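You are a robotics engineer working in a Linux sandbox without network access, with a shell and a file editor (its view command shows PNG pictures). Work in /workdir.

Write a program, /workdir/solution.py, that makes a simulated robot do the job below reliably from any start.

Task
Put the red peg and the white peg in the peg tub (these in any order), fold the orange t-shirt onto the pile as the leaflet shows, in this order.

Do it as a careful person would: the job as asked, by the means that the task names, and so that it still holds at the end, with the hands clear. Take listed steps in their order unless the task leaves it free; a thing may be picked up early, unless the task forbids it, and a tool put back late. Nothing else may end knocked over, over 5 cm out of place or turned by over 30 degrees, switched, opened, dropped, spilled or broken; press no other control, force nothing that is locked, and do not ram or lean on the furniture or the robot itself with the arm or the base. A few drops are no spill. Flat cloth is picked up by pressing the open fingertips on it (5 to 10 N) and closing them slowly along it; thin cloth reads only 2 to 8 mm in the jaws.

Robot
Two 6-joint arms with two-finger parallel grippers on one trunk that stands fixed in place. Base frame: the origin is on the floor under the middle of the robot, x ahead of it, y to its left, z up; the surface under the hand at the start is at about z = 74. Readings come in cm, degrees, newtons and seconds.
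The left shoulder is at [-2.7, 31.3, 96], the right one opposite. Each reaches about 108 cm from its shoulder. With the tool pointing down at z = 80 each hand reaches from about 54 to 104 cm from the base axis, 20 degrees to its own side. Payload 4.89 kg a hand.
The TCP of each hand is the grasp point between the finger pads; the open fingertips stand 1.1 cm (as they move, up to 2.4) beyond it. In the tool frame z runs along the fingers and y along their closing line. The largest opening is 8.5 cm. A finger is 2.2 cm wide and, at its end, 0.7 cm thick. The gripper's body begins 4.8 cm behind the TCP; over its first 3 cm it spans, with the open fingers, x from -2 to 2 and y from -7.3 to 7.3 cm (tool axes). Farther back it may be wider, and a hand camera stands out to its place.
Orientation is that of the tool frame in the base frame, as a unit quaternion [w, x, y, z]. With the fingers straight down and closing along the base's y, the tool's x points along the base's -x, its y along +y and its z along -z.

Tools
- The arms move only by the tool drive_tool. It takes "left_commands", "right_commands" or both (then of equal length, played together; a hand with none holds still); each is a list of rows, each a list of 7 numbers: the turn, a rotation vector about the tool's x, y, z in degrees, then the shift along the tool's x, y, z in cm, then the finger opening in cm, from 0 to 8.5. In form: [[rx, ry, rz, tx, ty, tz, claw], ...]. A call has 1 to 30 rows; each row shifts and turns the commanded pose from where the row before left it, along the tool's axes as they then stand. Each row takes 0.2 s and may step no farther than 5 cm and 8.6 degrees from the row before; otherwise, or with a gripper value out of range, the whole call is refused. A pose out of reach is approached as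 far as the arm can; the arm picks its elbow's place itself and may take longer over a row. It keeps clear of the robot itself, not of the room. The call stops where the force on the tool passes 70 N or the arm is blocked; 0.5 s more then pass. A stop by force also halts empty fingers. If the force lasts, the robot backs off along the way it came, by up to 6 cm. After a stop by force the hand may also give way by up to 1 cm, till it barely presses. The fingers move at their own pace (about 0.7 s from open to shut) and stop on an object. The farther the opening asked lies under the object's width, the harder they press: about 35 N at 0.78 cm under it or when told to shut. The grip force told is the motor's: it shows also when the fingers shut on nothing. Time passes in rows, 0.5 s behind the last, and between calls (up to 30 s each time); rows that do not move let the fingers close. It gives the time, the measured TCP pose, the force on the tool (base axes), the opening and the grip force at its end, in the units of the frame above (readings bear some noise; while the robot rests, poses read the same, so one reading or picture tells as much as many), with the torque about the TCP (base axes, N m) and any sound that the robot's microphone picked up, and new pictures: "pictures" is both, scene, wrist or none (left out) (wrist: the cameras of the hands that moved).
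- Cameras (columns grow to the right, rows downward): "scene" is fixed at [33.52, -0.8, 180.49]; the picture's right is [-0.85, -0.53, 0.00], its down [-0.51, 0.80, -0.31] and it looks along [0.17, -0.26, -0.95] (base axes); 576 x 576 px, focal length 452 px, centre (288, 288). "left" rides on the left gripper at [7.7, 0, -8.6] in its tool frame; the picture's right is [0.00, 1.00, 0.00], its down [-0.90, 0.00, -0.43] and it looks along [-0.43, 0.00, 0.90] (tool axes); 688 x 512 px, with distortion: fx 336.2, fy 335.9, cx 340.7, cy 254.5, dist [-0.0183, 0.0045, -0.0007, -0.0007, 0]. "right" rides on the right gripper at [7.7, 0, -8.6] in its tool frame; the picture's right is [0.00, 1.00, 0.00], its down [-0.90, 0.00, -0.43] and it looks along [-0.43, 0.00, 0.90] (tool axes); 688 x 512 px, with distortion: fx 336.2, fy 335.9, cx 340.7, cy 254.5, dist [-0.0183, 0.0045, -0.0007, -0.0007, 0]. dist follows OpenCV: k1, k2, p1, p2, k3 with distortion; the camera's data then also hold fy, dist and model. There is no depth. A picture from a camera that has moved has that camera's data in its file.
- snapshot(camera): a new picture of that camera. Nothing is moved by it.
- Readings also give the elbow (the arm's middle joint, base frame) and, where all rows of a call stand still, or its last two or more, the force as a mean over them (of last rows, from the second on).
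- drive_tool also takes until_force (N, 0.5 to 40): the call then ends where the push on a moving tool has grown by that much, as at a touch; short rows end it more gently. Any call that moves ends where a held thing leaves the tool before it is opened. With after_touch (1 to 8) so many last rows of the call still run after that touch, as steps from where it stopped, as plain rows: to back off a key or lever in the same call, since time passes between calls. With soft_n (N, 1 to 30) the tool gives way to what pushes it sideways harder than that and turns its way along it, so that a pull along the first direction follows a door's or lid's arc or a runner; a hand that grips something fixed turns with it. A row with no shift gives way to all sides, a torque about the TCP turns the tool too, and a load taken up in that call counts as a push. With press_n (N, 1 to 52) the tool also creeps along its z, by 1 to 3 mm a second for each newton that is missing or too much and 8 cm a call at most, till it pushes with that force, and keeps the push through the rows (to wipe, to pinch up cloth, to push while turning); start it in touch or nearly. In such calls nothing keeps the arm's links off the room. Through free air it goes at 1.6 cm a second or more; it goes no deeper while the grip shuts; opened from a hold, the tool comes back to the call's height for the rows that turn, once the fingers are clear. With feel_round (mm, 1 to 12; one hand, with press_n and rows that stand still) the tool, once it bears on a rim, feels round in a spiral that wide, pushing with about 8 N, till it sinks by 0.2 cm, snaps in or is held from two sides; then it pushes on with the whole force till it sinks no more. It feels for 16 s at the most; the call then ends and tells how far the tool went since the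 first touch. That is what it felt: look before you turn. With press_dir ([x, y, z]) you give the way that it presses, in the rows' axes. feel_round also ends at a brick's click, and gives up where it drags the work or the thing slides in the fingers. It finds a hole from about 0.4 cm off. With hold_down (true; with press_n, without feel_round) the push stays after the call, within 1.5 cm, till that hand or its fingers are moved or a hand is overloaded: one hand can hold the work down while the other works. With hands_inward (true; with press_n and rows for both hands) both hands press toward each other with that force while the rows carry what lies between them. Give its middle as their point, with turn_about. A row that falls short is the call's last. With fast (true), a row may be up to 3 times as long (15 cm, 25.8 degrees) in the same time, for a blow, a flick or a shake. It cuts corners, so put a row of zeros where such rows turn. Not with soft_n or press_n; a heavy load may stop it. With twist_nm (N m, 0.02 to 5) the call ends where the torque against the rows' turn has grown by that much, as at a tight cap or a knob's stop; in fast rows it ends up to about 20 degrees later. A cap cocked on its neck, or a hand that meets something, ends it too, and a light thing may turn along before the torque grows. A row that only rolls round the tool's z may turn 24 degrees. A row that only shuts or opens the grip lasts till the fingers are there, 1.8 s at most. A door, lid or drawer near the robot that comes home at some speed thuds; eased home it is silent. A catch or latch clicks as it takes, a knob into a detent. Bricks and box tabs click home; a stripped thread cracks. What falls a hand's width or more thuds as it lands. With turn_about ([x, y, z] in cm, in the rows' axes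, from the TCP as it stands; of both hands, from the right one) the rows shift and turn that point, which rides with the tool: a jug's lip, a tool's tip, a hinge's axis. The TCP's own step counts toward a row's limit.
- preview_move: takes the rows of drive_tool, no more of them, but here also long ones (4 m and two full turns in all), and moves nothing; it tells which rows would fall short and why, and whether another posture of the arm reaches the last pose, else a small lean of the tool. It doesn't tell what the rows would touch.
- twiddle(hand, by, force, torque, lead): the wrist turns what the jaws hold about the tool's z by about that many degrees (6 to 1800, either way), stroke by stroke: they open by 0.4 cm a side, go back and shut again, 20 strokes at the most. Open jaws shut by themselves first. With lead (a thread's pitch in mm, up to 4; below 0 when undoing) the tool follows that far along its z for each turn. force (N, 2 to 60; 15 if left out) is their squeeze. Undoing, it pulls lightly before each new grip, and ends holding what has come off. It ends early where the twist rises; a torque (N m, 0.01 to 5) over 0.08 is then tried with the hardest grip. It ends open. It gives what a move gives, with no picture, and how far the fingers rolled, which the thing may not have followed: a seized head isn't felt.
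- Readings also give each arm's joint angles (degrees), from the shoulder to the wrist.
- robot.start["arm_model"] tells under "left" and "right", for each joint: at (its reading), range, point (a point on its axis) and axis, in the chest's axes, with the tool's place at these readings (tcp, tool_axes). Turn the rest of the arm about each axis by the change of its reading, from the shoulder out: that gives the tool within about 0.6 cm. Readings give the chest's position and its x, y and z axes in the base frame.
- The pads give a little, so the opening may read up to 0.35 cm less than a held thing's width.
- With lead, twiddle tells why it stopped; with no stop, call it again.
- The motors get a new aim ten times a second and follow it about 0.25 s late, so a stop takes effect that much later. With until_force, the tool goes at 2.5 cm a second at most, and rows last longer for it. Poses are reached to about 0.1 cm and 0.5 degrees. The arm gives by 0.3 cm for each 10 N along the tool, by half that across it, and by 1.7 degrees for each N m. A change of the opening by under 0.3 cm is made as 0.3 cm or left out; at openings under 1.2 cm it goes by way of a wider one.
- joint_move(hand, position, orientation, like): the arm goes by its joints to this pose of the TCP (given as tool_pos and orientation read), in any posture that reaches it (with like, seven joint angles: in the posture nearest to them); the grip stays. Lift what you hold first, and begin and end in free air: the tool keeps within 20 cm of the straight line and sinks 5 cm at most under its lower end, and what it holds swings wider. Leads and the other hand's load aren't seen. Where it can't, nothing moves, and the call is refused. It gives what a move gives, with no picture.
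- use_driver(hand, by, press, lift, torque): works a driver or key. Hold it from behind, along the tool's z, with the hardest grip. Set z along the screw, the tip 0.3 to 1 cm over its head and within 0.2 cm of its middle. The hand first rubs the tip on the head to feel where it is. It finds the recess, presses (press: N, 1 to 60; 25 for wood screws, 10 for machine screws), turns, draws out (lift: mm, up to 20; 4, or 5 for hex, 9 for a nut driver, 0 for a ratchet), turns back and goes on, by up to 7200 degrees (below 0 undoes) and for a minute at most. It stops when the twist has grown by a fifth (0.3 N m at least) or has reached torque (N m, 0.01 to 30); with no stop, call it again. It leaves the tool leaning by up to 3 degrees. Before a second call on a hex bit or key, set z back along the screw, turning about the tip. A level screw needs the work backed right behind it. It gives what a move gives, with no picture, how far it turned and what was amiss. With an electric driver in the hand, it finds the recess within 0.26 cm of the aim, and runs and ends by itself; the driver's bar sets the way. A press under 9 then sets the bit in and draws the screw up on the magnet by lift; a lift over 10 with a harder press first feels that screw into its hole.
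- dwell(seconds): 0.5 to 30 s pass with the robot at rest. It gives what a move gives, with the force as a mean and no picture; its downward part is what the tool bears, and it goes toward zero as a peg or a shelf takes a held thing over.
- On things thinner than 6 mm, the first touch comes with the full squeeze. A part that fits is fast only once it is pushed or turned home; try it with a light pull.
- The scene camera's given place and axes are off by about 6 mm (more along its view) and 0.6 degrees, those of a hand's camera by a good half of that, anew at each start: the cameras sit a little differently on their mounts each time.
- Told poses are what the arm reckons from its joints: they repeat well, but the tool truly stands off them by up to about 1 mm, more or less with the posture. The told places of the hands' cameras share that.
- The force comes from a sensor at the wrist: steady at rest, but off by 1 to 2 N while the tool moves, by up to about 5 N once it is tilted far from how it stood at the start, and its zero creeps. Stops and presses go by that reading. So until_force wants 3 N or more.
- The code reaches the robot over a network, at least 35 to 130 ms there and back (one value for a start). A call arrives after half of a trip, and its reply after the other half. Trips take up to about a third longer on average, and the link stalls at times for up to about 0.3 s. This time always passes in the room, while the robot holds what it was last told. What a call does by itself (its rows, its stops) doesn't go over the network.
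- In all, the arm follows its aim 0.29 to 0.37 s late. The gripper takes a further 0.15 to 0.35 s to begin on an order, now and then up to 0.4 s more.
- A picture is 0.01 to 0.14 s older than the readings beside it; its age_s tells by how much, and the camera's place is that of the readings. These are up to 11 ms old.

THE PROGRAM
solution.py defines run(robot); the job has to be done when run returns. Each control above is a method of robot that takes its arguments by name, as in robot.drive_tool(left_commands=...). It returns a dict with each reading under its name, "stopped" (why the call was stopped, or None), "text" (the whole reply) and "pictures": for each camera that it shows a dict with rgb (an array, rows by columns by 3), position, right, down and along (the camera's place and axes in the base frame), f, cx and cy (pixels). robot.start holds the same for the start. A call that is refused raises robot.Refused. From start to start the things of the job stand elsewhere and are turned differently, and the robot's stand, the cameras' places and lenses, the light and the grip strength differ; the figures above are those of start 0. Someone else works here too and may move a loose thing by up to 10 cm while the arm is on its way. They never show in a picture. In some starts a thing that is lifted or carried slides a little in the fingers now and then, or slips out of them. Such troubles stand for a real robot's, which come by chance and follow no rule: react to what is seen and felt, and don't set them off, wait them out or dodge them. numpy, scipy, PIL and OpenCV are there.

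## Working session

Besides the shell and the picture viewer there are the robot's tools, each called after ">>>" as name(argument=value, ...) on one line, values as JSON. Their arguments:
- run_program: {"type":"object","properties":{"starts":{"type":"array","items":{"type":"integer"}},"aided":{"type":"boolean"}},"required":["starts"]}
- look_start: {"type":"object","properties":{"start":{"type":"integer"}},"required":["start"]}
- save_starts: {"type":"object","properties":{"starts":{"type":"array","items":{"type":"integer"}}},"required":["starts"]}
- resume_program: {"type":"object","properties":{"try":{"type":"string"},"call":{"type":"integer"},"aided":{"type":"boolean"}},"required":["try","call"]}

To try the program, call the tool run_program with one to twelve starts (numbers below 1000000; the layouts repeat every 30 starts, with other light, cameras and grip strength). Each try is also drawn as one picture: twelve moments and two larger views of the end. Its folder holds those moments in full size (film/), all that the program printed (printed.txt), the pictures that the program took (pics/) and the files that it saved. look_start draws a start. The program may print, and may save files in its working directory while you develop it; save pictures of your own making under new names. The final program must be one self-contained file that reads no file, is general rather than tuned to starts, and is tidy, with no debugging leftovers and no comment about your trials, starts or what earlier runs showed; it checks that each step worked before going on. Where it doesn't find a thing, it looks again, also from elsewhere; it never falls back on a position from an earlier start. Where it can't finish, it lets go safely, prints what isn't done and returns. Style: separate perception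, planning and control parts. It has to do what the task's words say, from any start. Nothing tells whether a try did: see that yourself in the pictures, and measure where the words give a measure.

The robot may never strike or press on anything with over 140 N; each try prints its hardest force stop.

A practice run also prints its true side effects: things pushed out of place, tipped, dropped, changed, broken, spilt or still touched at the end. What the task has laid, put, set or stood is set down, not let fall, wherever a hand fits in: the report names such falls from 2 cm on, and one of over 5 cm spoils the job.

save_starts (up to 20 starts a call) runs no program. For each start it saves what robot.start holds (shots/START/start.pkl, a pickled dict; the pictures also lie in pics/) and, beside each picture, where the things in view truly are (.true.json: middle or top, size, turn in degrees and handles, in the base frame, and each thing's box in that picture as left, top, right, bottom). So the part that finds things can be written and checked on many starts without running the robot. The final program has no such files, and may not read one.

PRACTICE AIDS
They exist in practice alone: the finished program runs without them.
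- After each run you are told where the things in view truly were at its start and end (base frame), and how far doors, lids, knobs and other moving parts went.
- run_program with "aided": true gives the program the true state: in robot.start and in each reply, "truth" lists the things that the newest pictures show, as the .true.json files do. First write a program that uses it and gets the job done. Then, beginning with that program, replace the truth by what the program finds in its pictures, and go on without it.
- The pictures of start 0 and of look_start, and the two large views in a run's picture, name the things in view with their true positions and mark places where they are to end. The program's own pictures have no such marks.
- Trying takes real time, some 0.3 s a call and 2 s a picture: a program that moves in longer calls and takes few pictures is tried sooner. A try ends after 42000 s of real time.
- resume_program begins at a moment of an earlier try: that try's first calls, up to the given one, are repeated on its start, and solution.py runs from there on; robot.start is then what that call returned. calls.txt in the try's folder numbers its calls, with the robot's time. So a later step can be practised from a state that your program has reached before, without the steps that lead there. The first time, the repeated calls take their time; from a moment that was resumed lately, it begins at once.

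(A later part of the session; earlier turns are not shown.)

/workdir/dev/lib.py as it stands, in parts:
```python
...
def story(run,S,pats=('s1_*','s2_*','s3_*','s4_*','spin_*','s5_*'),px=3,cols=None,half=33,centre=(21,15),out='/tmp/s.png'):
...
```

View /tmp/s.png

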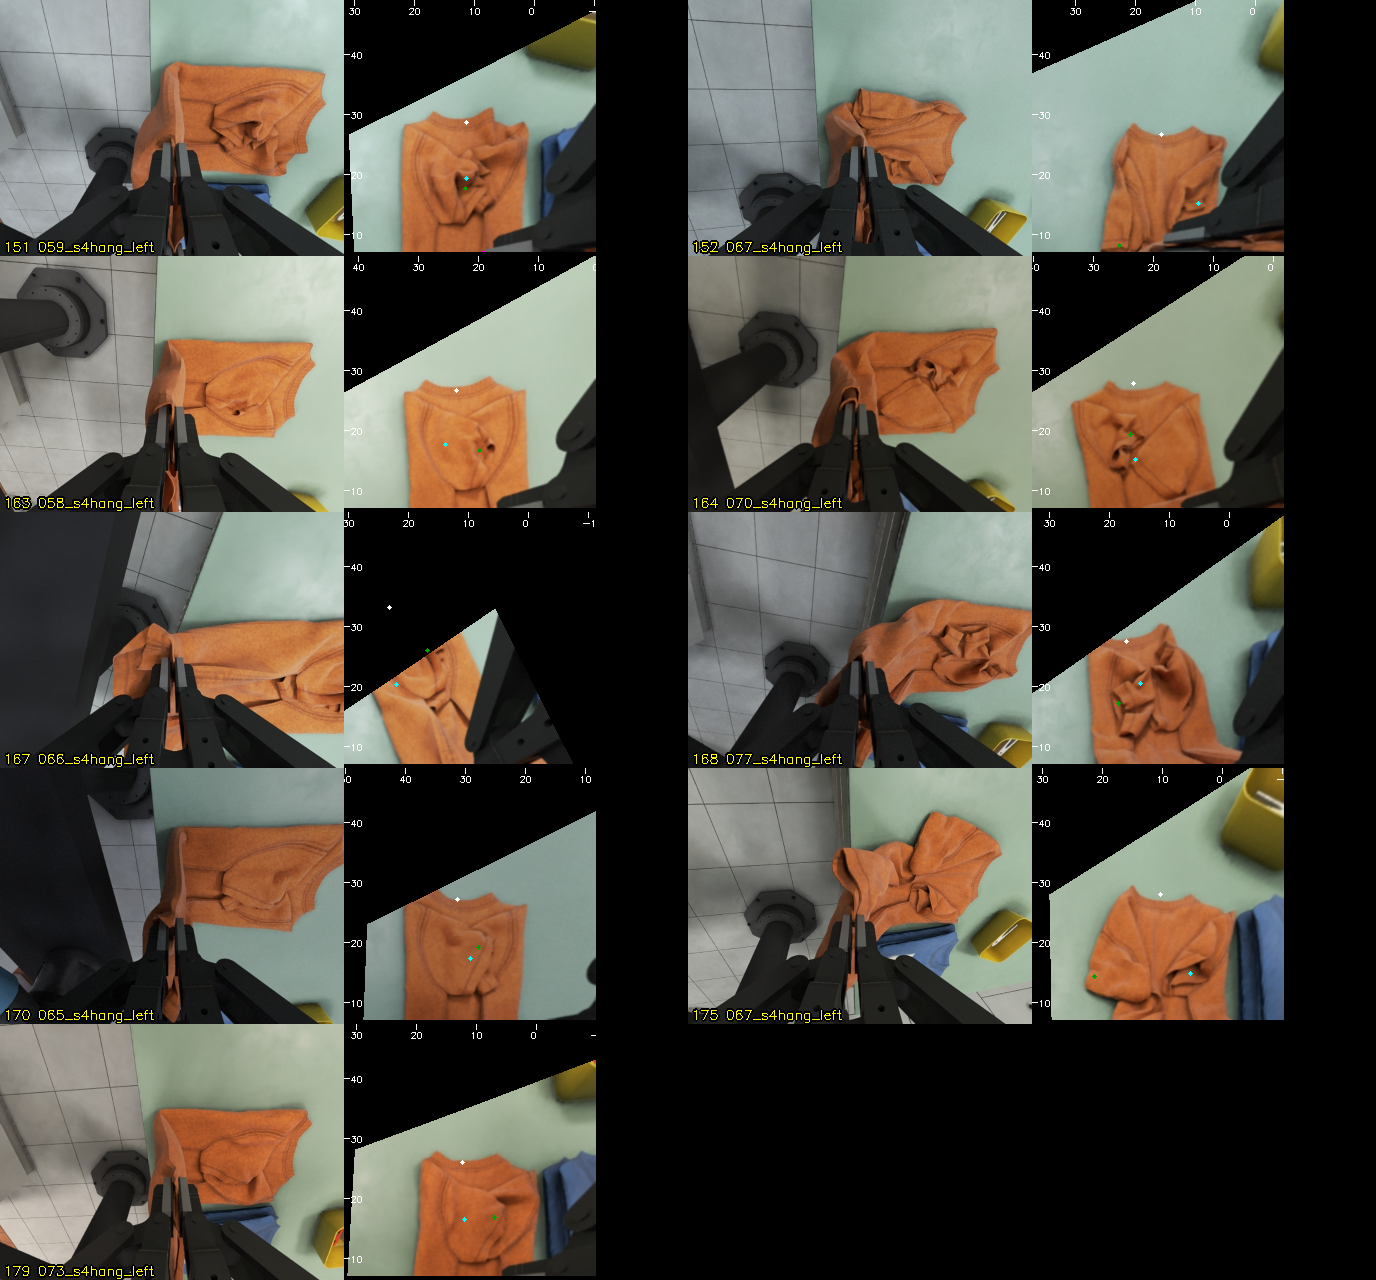

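```bash
cd /workdir; for s in 150 157 159 167; do echo "== $s"; grep -vE "^  t=|picture|truth|PREVIEW" runs/013_start$s/log.txt | cut -c1-200 | head -60; done
```

```text
== 150
PILE [14.3, -9.5] 5.1 [23.0, 19.1] true [14.6, -9.7, 3.1] 5.0
LAYOUT 0 {} frame 0.0 arms [[-19.6, 83.0], [-19.6, -1.0]]
PEG white [18.1, -10.7] 266.0 4.2 true [18.2, -10.5, 5.0] -94.0
   plan peg 2.5 cost 0.5 pen 0.0 {'r': [18.1, -10.7, 356.0]} 0.2s
PEG red [11.1, -7.7] 288.0 4.2 true [11.5, -7.9, 5.0] -74.0
   plan peg 2.5 cost 2.3 pen 0.0 {'r': [11.1, -7.7, 378.0]} 0.2s
PILE [14.3, -9.5] 5.6 [23.0, 19.0] true [14.6, -9.7, 3.1] 5.0
   plan s1 2.5 cost 2.7 pen 0 {'l': [6.6, 41.6, 207.4], 'r': [16.7, 24.7, 207.4]} 1.4s
   plan s2 2.5 cost 6.3 pen 0 {'l': [11.2, 41.7, 175.4], 'r': [9.0, 15.5, 175.4]} 1.7s
   plan s2 2.5 cost 3.7 pen 0 {'l': [34.5, 49.2, 89.5], 'r': [5.3, 43.2, 89.5]} 1.0s
MEAS s3 [2.8, 28.3] -0.7 len 43.6 
     left [15.7, 15.9, 16.0, 16.0, 16.1, 15.7, 16.2, 21.4, 21.3, 17.1, 8.8] 
     right [-16.3, -16.3, -16.0, -16.0, -15.9, -15.9, -18.6, -21.4, -22.9, -16.9, -4.6]
   plan s3 2.5 cost 4.4 pen 0 {'r': [35.7, 5.8, 269.3], 'l': [5.5, 12.8, 269.3]} 5.4s
MEAS s3 [2.0, 27.4] -0.0 len 44.0 
     left [15.6, 16.0, 16.0, 16.0, 16.0, 15.8, 16.0, 21.0, 21.6, 17.6, 9.6] 
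     right [-9.2, -9.8, -9.8, -9.8, -9.6, -9.6, -9.4, -9.4, -10.0, -10.0, -4.8]
MEAS s3t [2.2, 27.5] -0.2 len 43.8 
     left [15.6, 16.0, 16.0, 16.0, 16.0, 15.9, 16.3, 21.5, 21.7, 17.5, 9.3] 
     right [-9.4, -9.6, -9.8, -9.8, -9.6, -9.5, -9.3, -9.3, -9.9, -9.9, -4.5]
MEAS s3 [2.2, 27.2] 0.7 len 43.9 
     left [15.8, 16.2, 16.1, 16.1, 16.0, 15.8, 15.7, 20.3, 21.6, 17.6, 9.3] 
     right [-9.2, -9.6, -9.7, -9.7, -9.6, -9.6, -9.5, -9.5, -10.2, -10.2, -4.9]
   plan s3 2.5 cost 4.1 pen 0 {'l': [33.6, 49.1, 90.7], 'r': [4.7, 42.3, 90.7]} 1.2s
MEAS s3 [1.7, 27.6] 0.3 len 44.2 
     left [9.3, 10.1, 10.2, 10.2, 10.2, 10.2, 10.2, 10.1, 10.1, 9.9, 9.7] 
     right [-9.1, -9.7, -9.6, -9.6, -9.6, -9.6, -9.4, -9.7, -10.1, -10.1, -5.1]
MEAS s3t [1.7, 27.6] 0.2 len 44.2 
     left [9.2, 10.0, 10.2, 10.2, 10.2, 10.2, 10.2, 10.2, 10.2, 9.9, 9.7] 
     right [-9.2, -9.6, -9.6, -9.6, -9.6, -9.6, -9.4, -9.6, -10.0, -10.1, -5.3]
   plan s3t 2.5 cost 0.1 pen 0.0 {'l': [21.7, 35.9, 90.2]} 0.6s
MEAS s3t [1.8, 27.7] 0.0 len 44.0 
     left [9.2, 10.2, 10.2, 10.2, 10.0, 9.8, 10.0, 10.2, 10.2, 10.2, 9.4] 
     right [-9.2, -9.6, -9.6, -9.6, -9.6, -9.6, -9.4, -9.6, -10.0, -10.0, -5.0]
   plan s3t 2.5 cost 0.1 pen 0.0 {'l': [23.7, 35.9, 90.0]} 0.6s
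MEAS s3t [2.0, 27.7] 0.1 len 43.0 
     left [9.0, 10.2, 10.0, 9.6, 9.0, 8.2, 9.4, 10.0, 10.5, 10.9, 7.1] 
     right [-9.2, -9.6, -9.6, -9.6, -9.6, -9.4, -9.4, -9.2, -9.7, -9.5, -4.1]
MEAS s4 [2.0, 27.7] 0.4 len 43.0 
     left [8.9, 10.1, 9.9, 9.4, 8.8, 8.0, 9.2, 9.7, 10.1, 10.7, 6.8] 
     right [-9.3, -9.7, -9.7, -9.8, -9.8, -9.8, -9.6, -9.5, -9.9, -9.7, -4.4]
   plan s4 2.5 cost 8.4 pen 0.0 {'l': [3.2, 35.7, 180.4], 'r': [2.6, 20.3, 180.4]} 2.3s
folding the hem up: the fingers did not get the cloth
MEAS s4 [1.2, 27.5] 0.7 len 43.9 
     left [8.7, 9.9, 9.8, 9.6, 9.1, 8.7, 9.4, 9.8, 10.1, 10.3, 9.2] 
     right [-9.3, -9.7, -9.8, -9.8, -9.7, -9.7, -9.6, -9.6, -10.1, -9.9, -5.2]
   plan s4 2.5 cost 8.9 pen 0.0 {'l': [2.4, 35.0, 180.7], 'r': [2.0, 20.0, 180.7]} 2.1s
folding the hem up: the fingers did not get the cloth
MEAS s4 [1.2, 27.3] 1.0 len 43.7 
     left [8.7, 9.8, 9.8, 9.7, 9.2, 8.8, 9.5, 9.8, 10.1, 10.3, 9.2] 
     right [-9.3, -9.8, -9.6, -9.7, -9.6, -9.7, -9.5, -9.6, -10.1, -9.9, -5.2]
   plan s4 2.5 cost 9.1 pen 0.0 {'l': [2.8, 35.2, 181.0], 'r': [2.0, 19.8, 181.0]} 2.1s
folding the hem up: the fingers did not get the cloth
MEAS s4 [1.2, 27.4] 1.0 len 43.9 
     left [8.9, 9.8, 9.9, 9.9, 9.4, 8.7, 9.4, 9.8, 10.1, 10.2, 9.2] 
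     right [-9.4, -9.8, -9.9, -9.8, -9.6, -9.7, -9.6, -9.6, -10.1, -10.0, -5.2]
Not done: fold the shirt onto the pile (folding the hem up did not work).
END
== 157
PILE [13.9, -11.1] 1.3 [22.8, 18.8] true [13.7, -11.2, 3.1] 1.5
LAYOUT 7 {'upscoop': 0} frame -45.5 arms [[-61.8, -12.3], [-1.9, -71.2]]
PEG white [17.5, -12.3] 262.0 4.2 true [17.2, -12.3, 5.0] -97.5
   plan peg 2.5 cost 0.1 pen 0.0 {'r': [17.5, -12.3, 352.0]} 0.3s
PEG red [10.9, -9.3] 280.0 4.2 true [10.7, -9.2, 5.0] -77.5
   plan peg 2.5 cost 0.2 pen 0.0 {'r': [10.9, -9.3, 370.0]} 0.3s
PILE [13.9, -11.2] 1.3 [22.8, 18.8] true [13.7, -11.2, 3.1] 1.5
   plan s1 2.5 cost 15.9 pen 0 {'l': [7.6, 28.9, 234.1], 'r': [23.7, 18.5, 234.1]} 2.1s
   plan s2 2.5 cost 80.8 pen 5 {'l': [13.5, 35.2, 178.6], 'r': [12.8, 10.7, 178.6]} 6.8s
   plan s2 2.5 cost 79.3 pen 5 {'l': [3.1, 35.9, 180.6], 'r': [3.4, 8.5, 180.6]} 6.8s
   plan s2 2.5 cost 79.3 pen 5 {'l': [3.1, 37.7, 181.4], 'r': [3.8, 9.5, 181.4]} 6.9s
Not done: fold the shirt onto the pile (laying the shirt flat did not work).
END
== 159
PILE [14.7, -11.4] -0.2 [22.6, 18.5] true [14.7, -11.1, 3.1] 0.0
LAYOUT 9 {'side': -1, 'gap': 5, 'pre': -1.3, 'tilt': 8} frame -45.0 arms [[-56.5, -16.4], [2.9, -75.8]]
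PEG white [18.1, -12.8] 260.0 4.2 true [18.3, -12.3, 5.0] -99.0
   plan peg 2.5 cost 0.1 pen 0.0 {'r': [18.1, -12.8, 350.0]} 0.2s
stowing the pegs: the peg is not between the fingers
PEG white [15.1, -12.8] 258.0 4.2 true [15.2, -12.3, 5.0] -103.0
   plan peg 2.5 cost 0.1 pen 0.0 {'r': [15.1, -12.8, 348.0]} 0.2s
stowing the pegs: the peg is not between the fingers
PEG white [15.1, -12.8] 258.0 4.2 true [15.2, -12.3, 5.0] -103.0
   plan peg 2.5 cost 0.1 pen 0.0 {'r': [15.1, -12.8, 348.0]} 0.3s
stowing the pegs: the peg is not between the fingers
PEG white [15.1, -12.6] 258.0 4.2 true [15.2, -12.3, 5.0] -103.0
   plan peg 2.5 cost 0.1 pen 0.0 {'r': [15.1, -12.6, 348.0]} 0.2s
stowing the pegs: the peg is not between the fingers
PEG white [15.1, -12.6] 258.0 4.2 true [15.2, -12.3, 5.0] -103.0
   plan peg 2.5 cost 0.1 pen 0.0 {'r': [15.1, -12.6, 348.0]} 0.2s
stowing the pegs: the peg is not between the fingers
PEG white [15.1, -12.6] 258.0 4.2 true [15.2, -12.3, 5.0] -103.0
   plan peg 2.5 cost 0.1 pen 0.0 {'r': [15.1, -12.6, 348.0]} 0.4s
stowing the pegs: the peg is not between the fingers
PEG white [15.1, -12.8] 258.0 4.2 true [15.2, -12.3, 5.0] -103.0
   plan peg 2.5 cost 0.1 pen 0.0 {'r': [15.1, -12.8, 348.0]} 0.3s
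stowing the pegs: the peg is not between the fingers
PEG white [15.1, -12.6] 258.0 4.2 true [15.2, -12.3, 5.0] -103.0
   plan peg 2.5 cost 0.1 pen 0.0 {'r': [15.1, -12.6, 348.0]} 0.3s
stowing the pegs: the peg is not between the fingers
PEG white [15.1, -12.6] 258.0 4.2 true [15.2, -12.3, 5.0] -103.0
   plan peg 2.5 cost 0.1 pen 0.0 {'r': [15.1, -12.6, 348.0]} 0.3s
stowing the pegs: the peg is not between the fingers
Not done: put the pegs in the tub; fold the shirt onto the pile (stowing the pegs did not work).
END
== 167
PILE [14.2, -10.4] 2.9 [23.2, 19.0] true [14.5, -10.4, 3.1] 3.0
LAYOUT 17 {} frame 0.0 arms [[-20.0, 33.4], [-20.0, -50.6]]
PEG white [18.0, -11.6] 264.0 4.2 true [18.1, -11.3, 5.0] -96.0
   plan peg 2.5 cost 0.3 pen 0.0 {'l': [18.0, -11.6, 354.0]} 0.5s
PEG red [11.2, -8.8] 282.0 4.2 true [11.5, -8.5, 5.0] -76.0
   plan peg 2.5 cost 0.2 pen 0.0 {'l': [11.2, -8.8, 372.0]} 0.4s
stowing the pegs: the peg is not between the fingers
PEG red [19.4, -6.6] 276.0 4.2 true [19.5, -6.2, 5.0] -84.0
   plan peg 2.5 cost 0.2 pen 0.0 {'l': [19.4, -6.6, 366.0]} 0.5s
PILE [14.1, -10.4] 3.0 [23.0, 19.0] true [14.5, -10.4, 3.1] 3.0
   plan s1 2.5 cost 2.7 pen 0 {'l': [14.6, 39.6, 186.7], 'r': [17.9, 21.0, 186.7]} 1.0s
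   plan s2 2.5 cost 22.6 pen 0 {'l': [12.4, 38.0, 176.4], 'r': [10.8, 11.9, 176.4]} 4.2s
   plan s2 2.5 NONE 35.9s
MEAS s3 [2.9, 25.4] -0.7 len 42.3 
     left [15.8, 15.6, 15.7, 15.7, 15.8, 15.8, 19.1, 21.3, 20.0, 15.4] 
     right [-15.4, -15.6, -15.5, -15.7, -15.6, -15.8, -19.9, -21.5, -20.8, -14.8]
   plan s3 2.5 cost 3.3 pen 0 {'l': [35.1, 3.3, 269.3], 'r': [5.8, 10.7, 269.3]} 1.6s
MEAS s3 [-0.6, 10.0] 18.7 len 42.1 
     left [7.1, 15.8, 15.7, 15.7, 15.7, 15.7, 17.0, 21.1, 21.6, 16.7] 
     right [-9.1, -8.8, -10.5, -12.8, -14.5, -19.0, -21.7, -22.7, -14.1, -8.2]
   plan s3 2.5 cost 1.8 pen 0 {'l': [33.9, -2.1, 288.7]} 0.6s
MEAS s3 [-0.7, 10.1] 18.8 len 42.1 
     left [6.0, 15.5, 15.7, 15.7, 15.7, 15.7, 17.5, 21.0, 21.7, 17.0] 
     right [-9.0, -8.5, -9.4, -9.6, -9.5, -9.4, -9.4, -9.6, -9.7, -9.9]
MEAS s3t [-0.7, 10.1] 18.9 len 42.1 
     left [6.0, 15.6, 15.7, 15.8, 15.7, 15.7, 17.4, 21.0, 21.6, 16.9] 
     right [-9.0, -8.5, -9.4, -9.7, -9.4, -9.4, -9.4, -9.6, -9.7, -9.9]
MEAS s3 [-0.6, 10.6] 17.3 len 41.8 
     left [6.1, 15.4, 15.6, 15.6, 15.7, 15.8, 19.8, 21.9, 21.4, 16.3] 
     right [-9.4, -8.8, -9.5, -9.7, -9.4, -9.2, -9.2, -9.3, -9.2, -9.2]
   plan s3 2.5 cost 12.1 pen 0 {'l': [22.8, 41.2, 107.3], 'r': [1.0, 26.4, 107.3]} 10.0s
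MEAS s3 [-0.6, 9.9] 17.3 len 41.0 
     left [8.3, 9.0, 8.8, 8.8, 9.0, 8.8, 8.4, 9.2, 9.6, 10.0] 
     right [-9.4, -9.0, -9.7, -9.8, -9.4, -9.0, -8.6, -8.2, -7.6, -7.1]
MEAS s3t [-0.5, 9.9] 17.3 len 41.1 
     left [8.4, 9.0, 8.8, 8.8, 9.0, 8.8, 8.4, 9.2, 9.6, 9.9] 
     right [-9.4, -8.9, -9.6, -9.7, -9.4, -9.0, -8.5, -8.2, -7.7, -7.1]
MEAS s4 [-0.5, 9.2] 19.1 len 41.0 
     left [8.9, 9.5, 9.3, 9.1, 9.1, 8.9, 8.2, 8.8, 9.2, 9.6] 
     right [-8.8, -8.5, -9.2, -9.5, -9.2, -9.0, -8.6, -8.4, -7.9, -7.5]
   plan s4 2.5 cost 12.1 pen 0.0 {'l': [0.3, 16.9, 199.1], 'r': [1.6, 2.7, 199.1]} 3.8s
folding the hem up: a move was stopped: stopped in row 7 (right hand): the held thing left the tool; the commanded pose is now the measured one
MEAS s4 [-2.0, 9.3] 21.8 len 31.6 
     left [5.5, 10.3, 8.2, 8.3, 8.5, 8.7, 8.6, 8.5] 
     right [-5.7, -7.5, -8.2, -8.4, -8.7, -8.7, -8.5, -7.5]
   plan s4 2.5 cost 16.7 pen 0.0 {'l': [0.3, 16.6, 201.8], 'r': [0.5, 5.8, 201.8]} 14.7s
folding the hem up: the fingers did not get the cloth
MEAS s4 [-1.9, 10.3] 19.6 len 31.1 
     left [6.3, 8.3, 8.4, 8.4, 8.7, 8.7, 8.6, 7.9] 
     right [-7.7, -8.3, -8.4, -8.5, -8.7, -8.7, -8.5, -6.5]
   plan s4 2.5 cost 15.5 pen 0.0 {'l': [0.3, 16.9, 199.6], 'r': [0.4, 4.9, 199.6]} 13.8s
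folding the hem up: the fingers did not get the cloth
MEAS s4 [-1.5, 10.8] 18.7 len 29.3 
     left [6.7, 8.4, 8.4, 8.1, 8.5, 8.6, 8.7] 
     right [-8.1, -8.3, -8.2, -8.5, -8.6, -8.5, -8.4]
Not done: fold the shirt onto the pile (folding the hem up did not work).
END
```

```bash
cd /workdir; cat > /tmp/a.py <<'E'
from lib import *
story(13,[152,157,159,167,168,175],pats=('s2_*','s3_*','s3t_*','s4_*','s5_*'),px=3,half=32,centre=(22,20),cols=9)
E
dev/py /tmp/a.py
```

```text
(no output)
```

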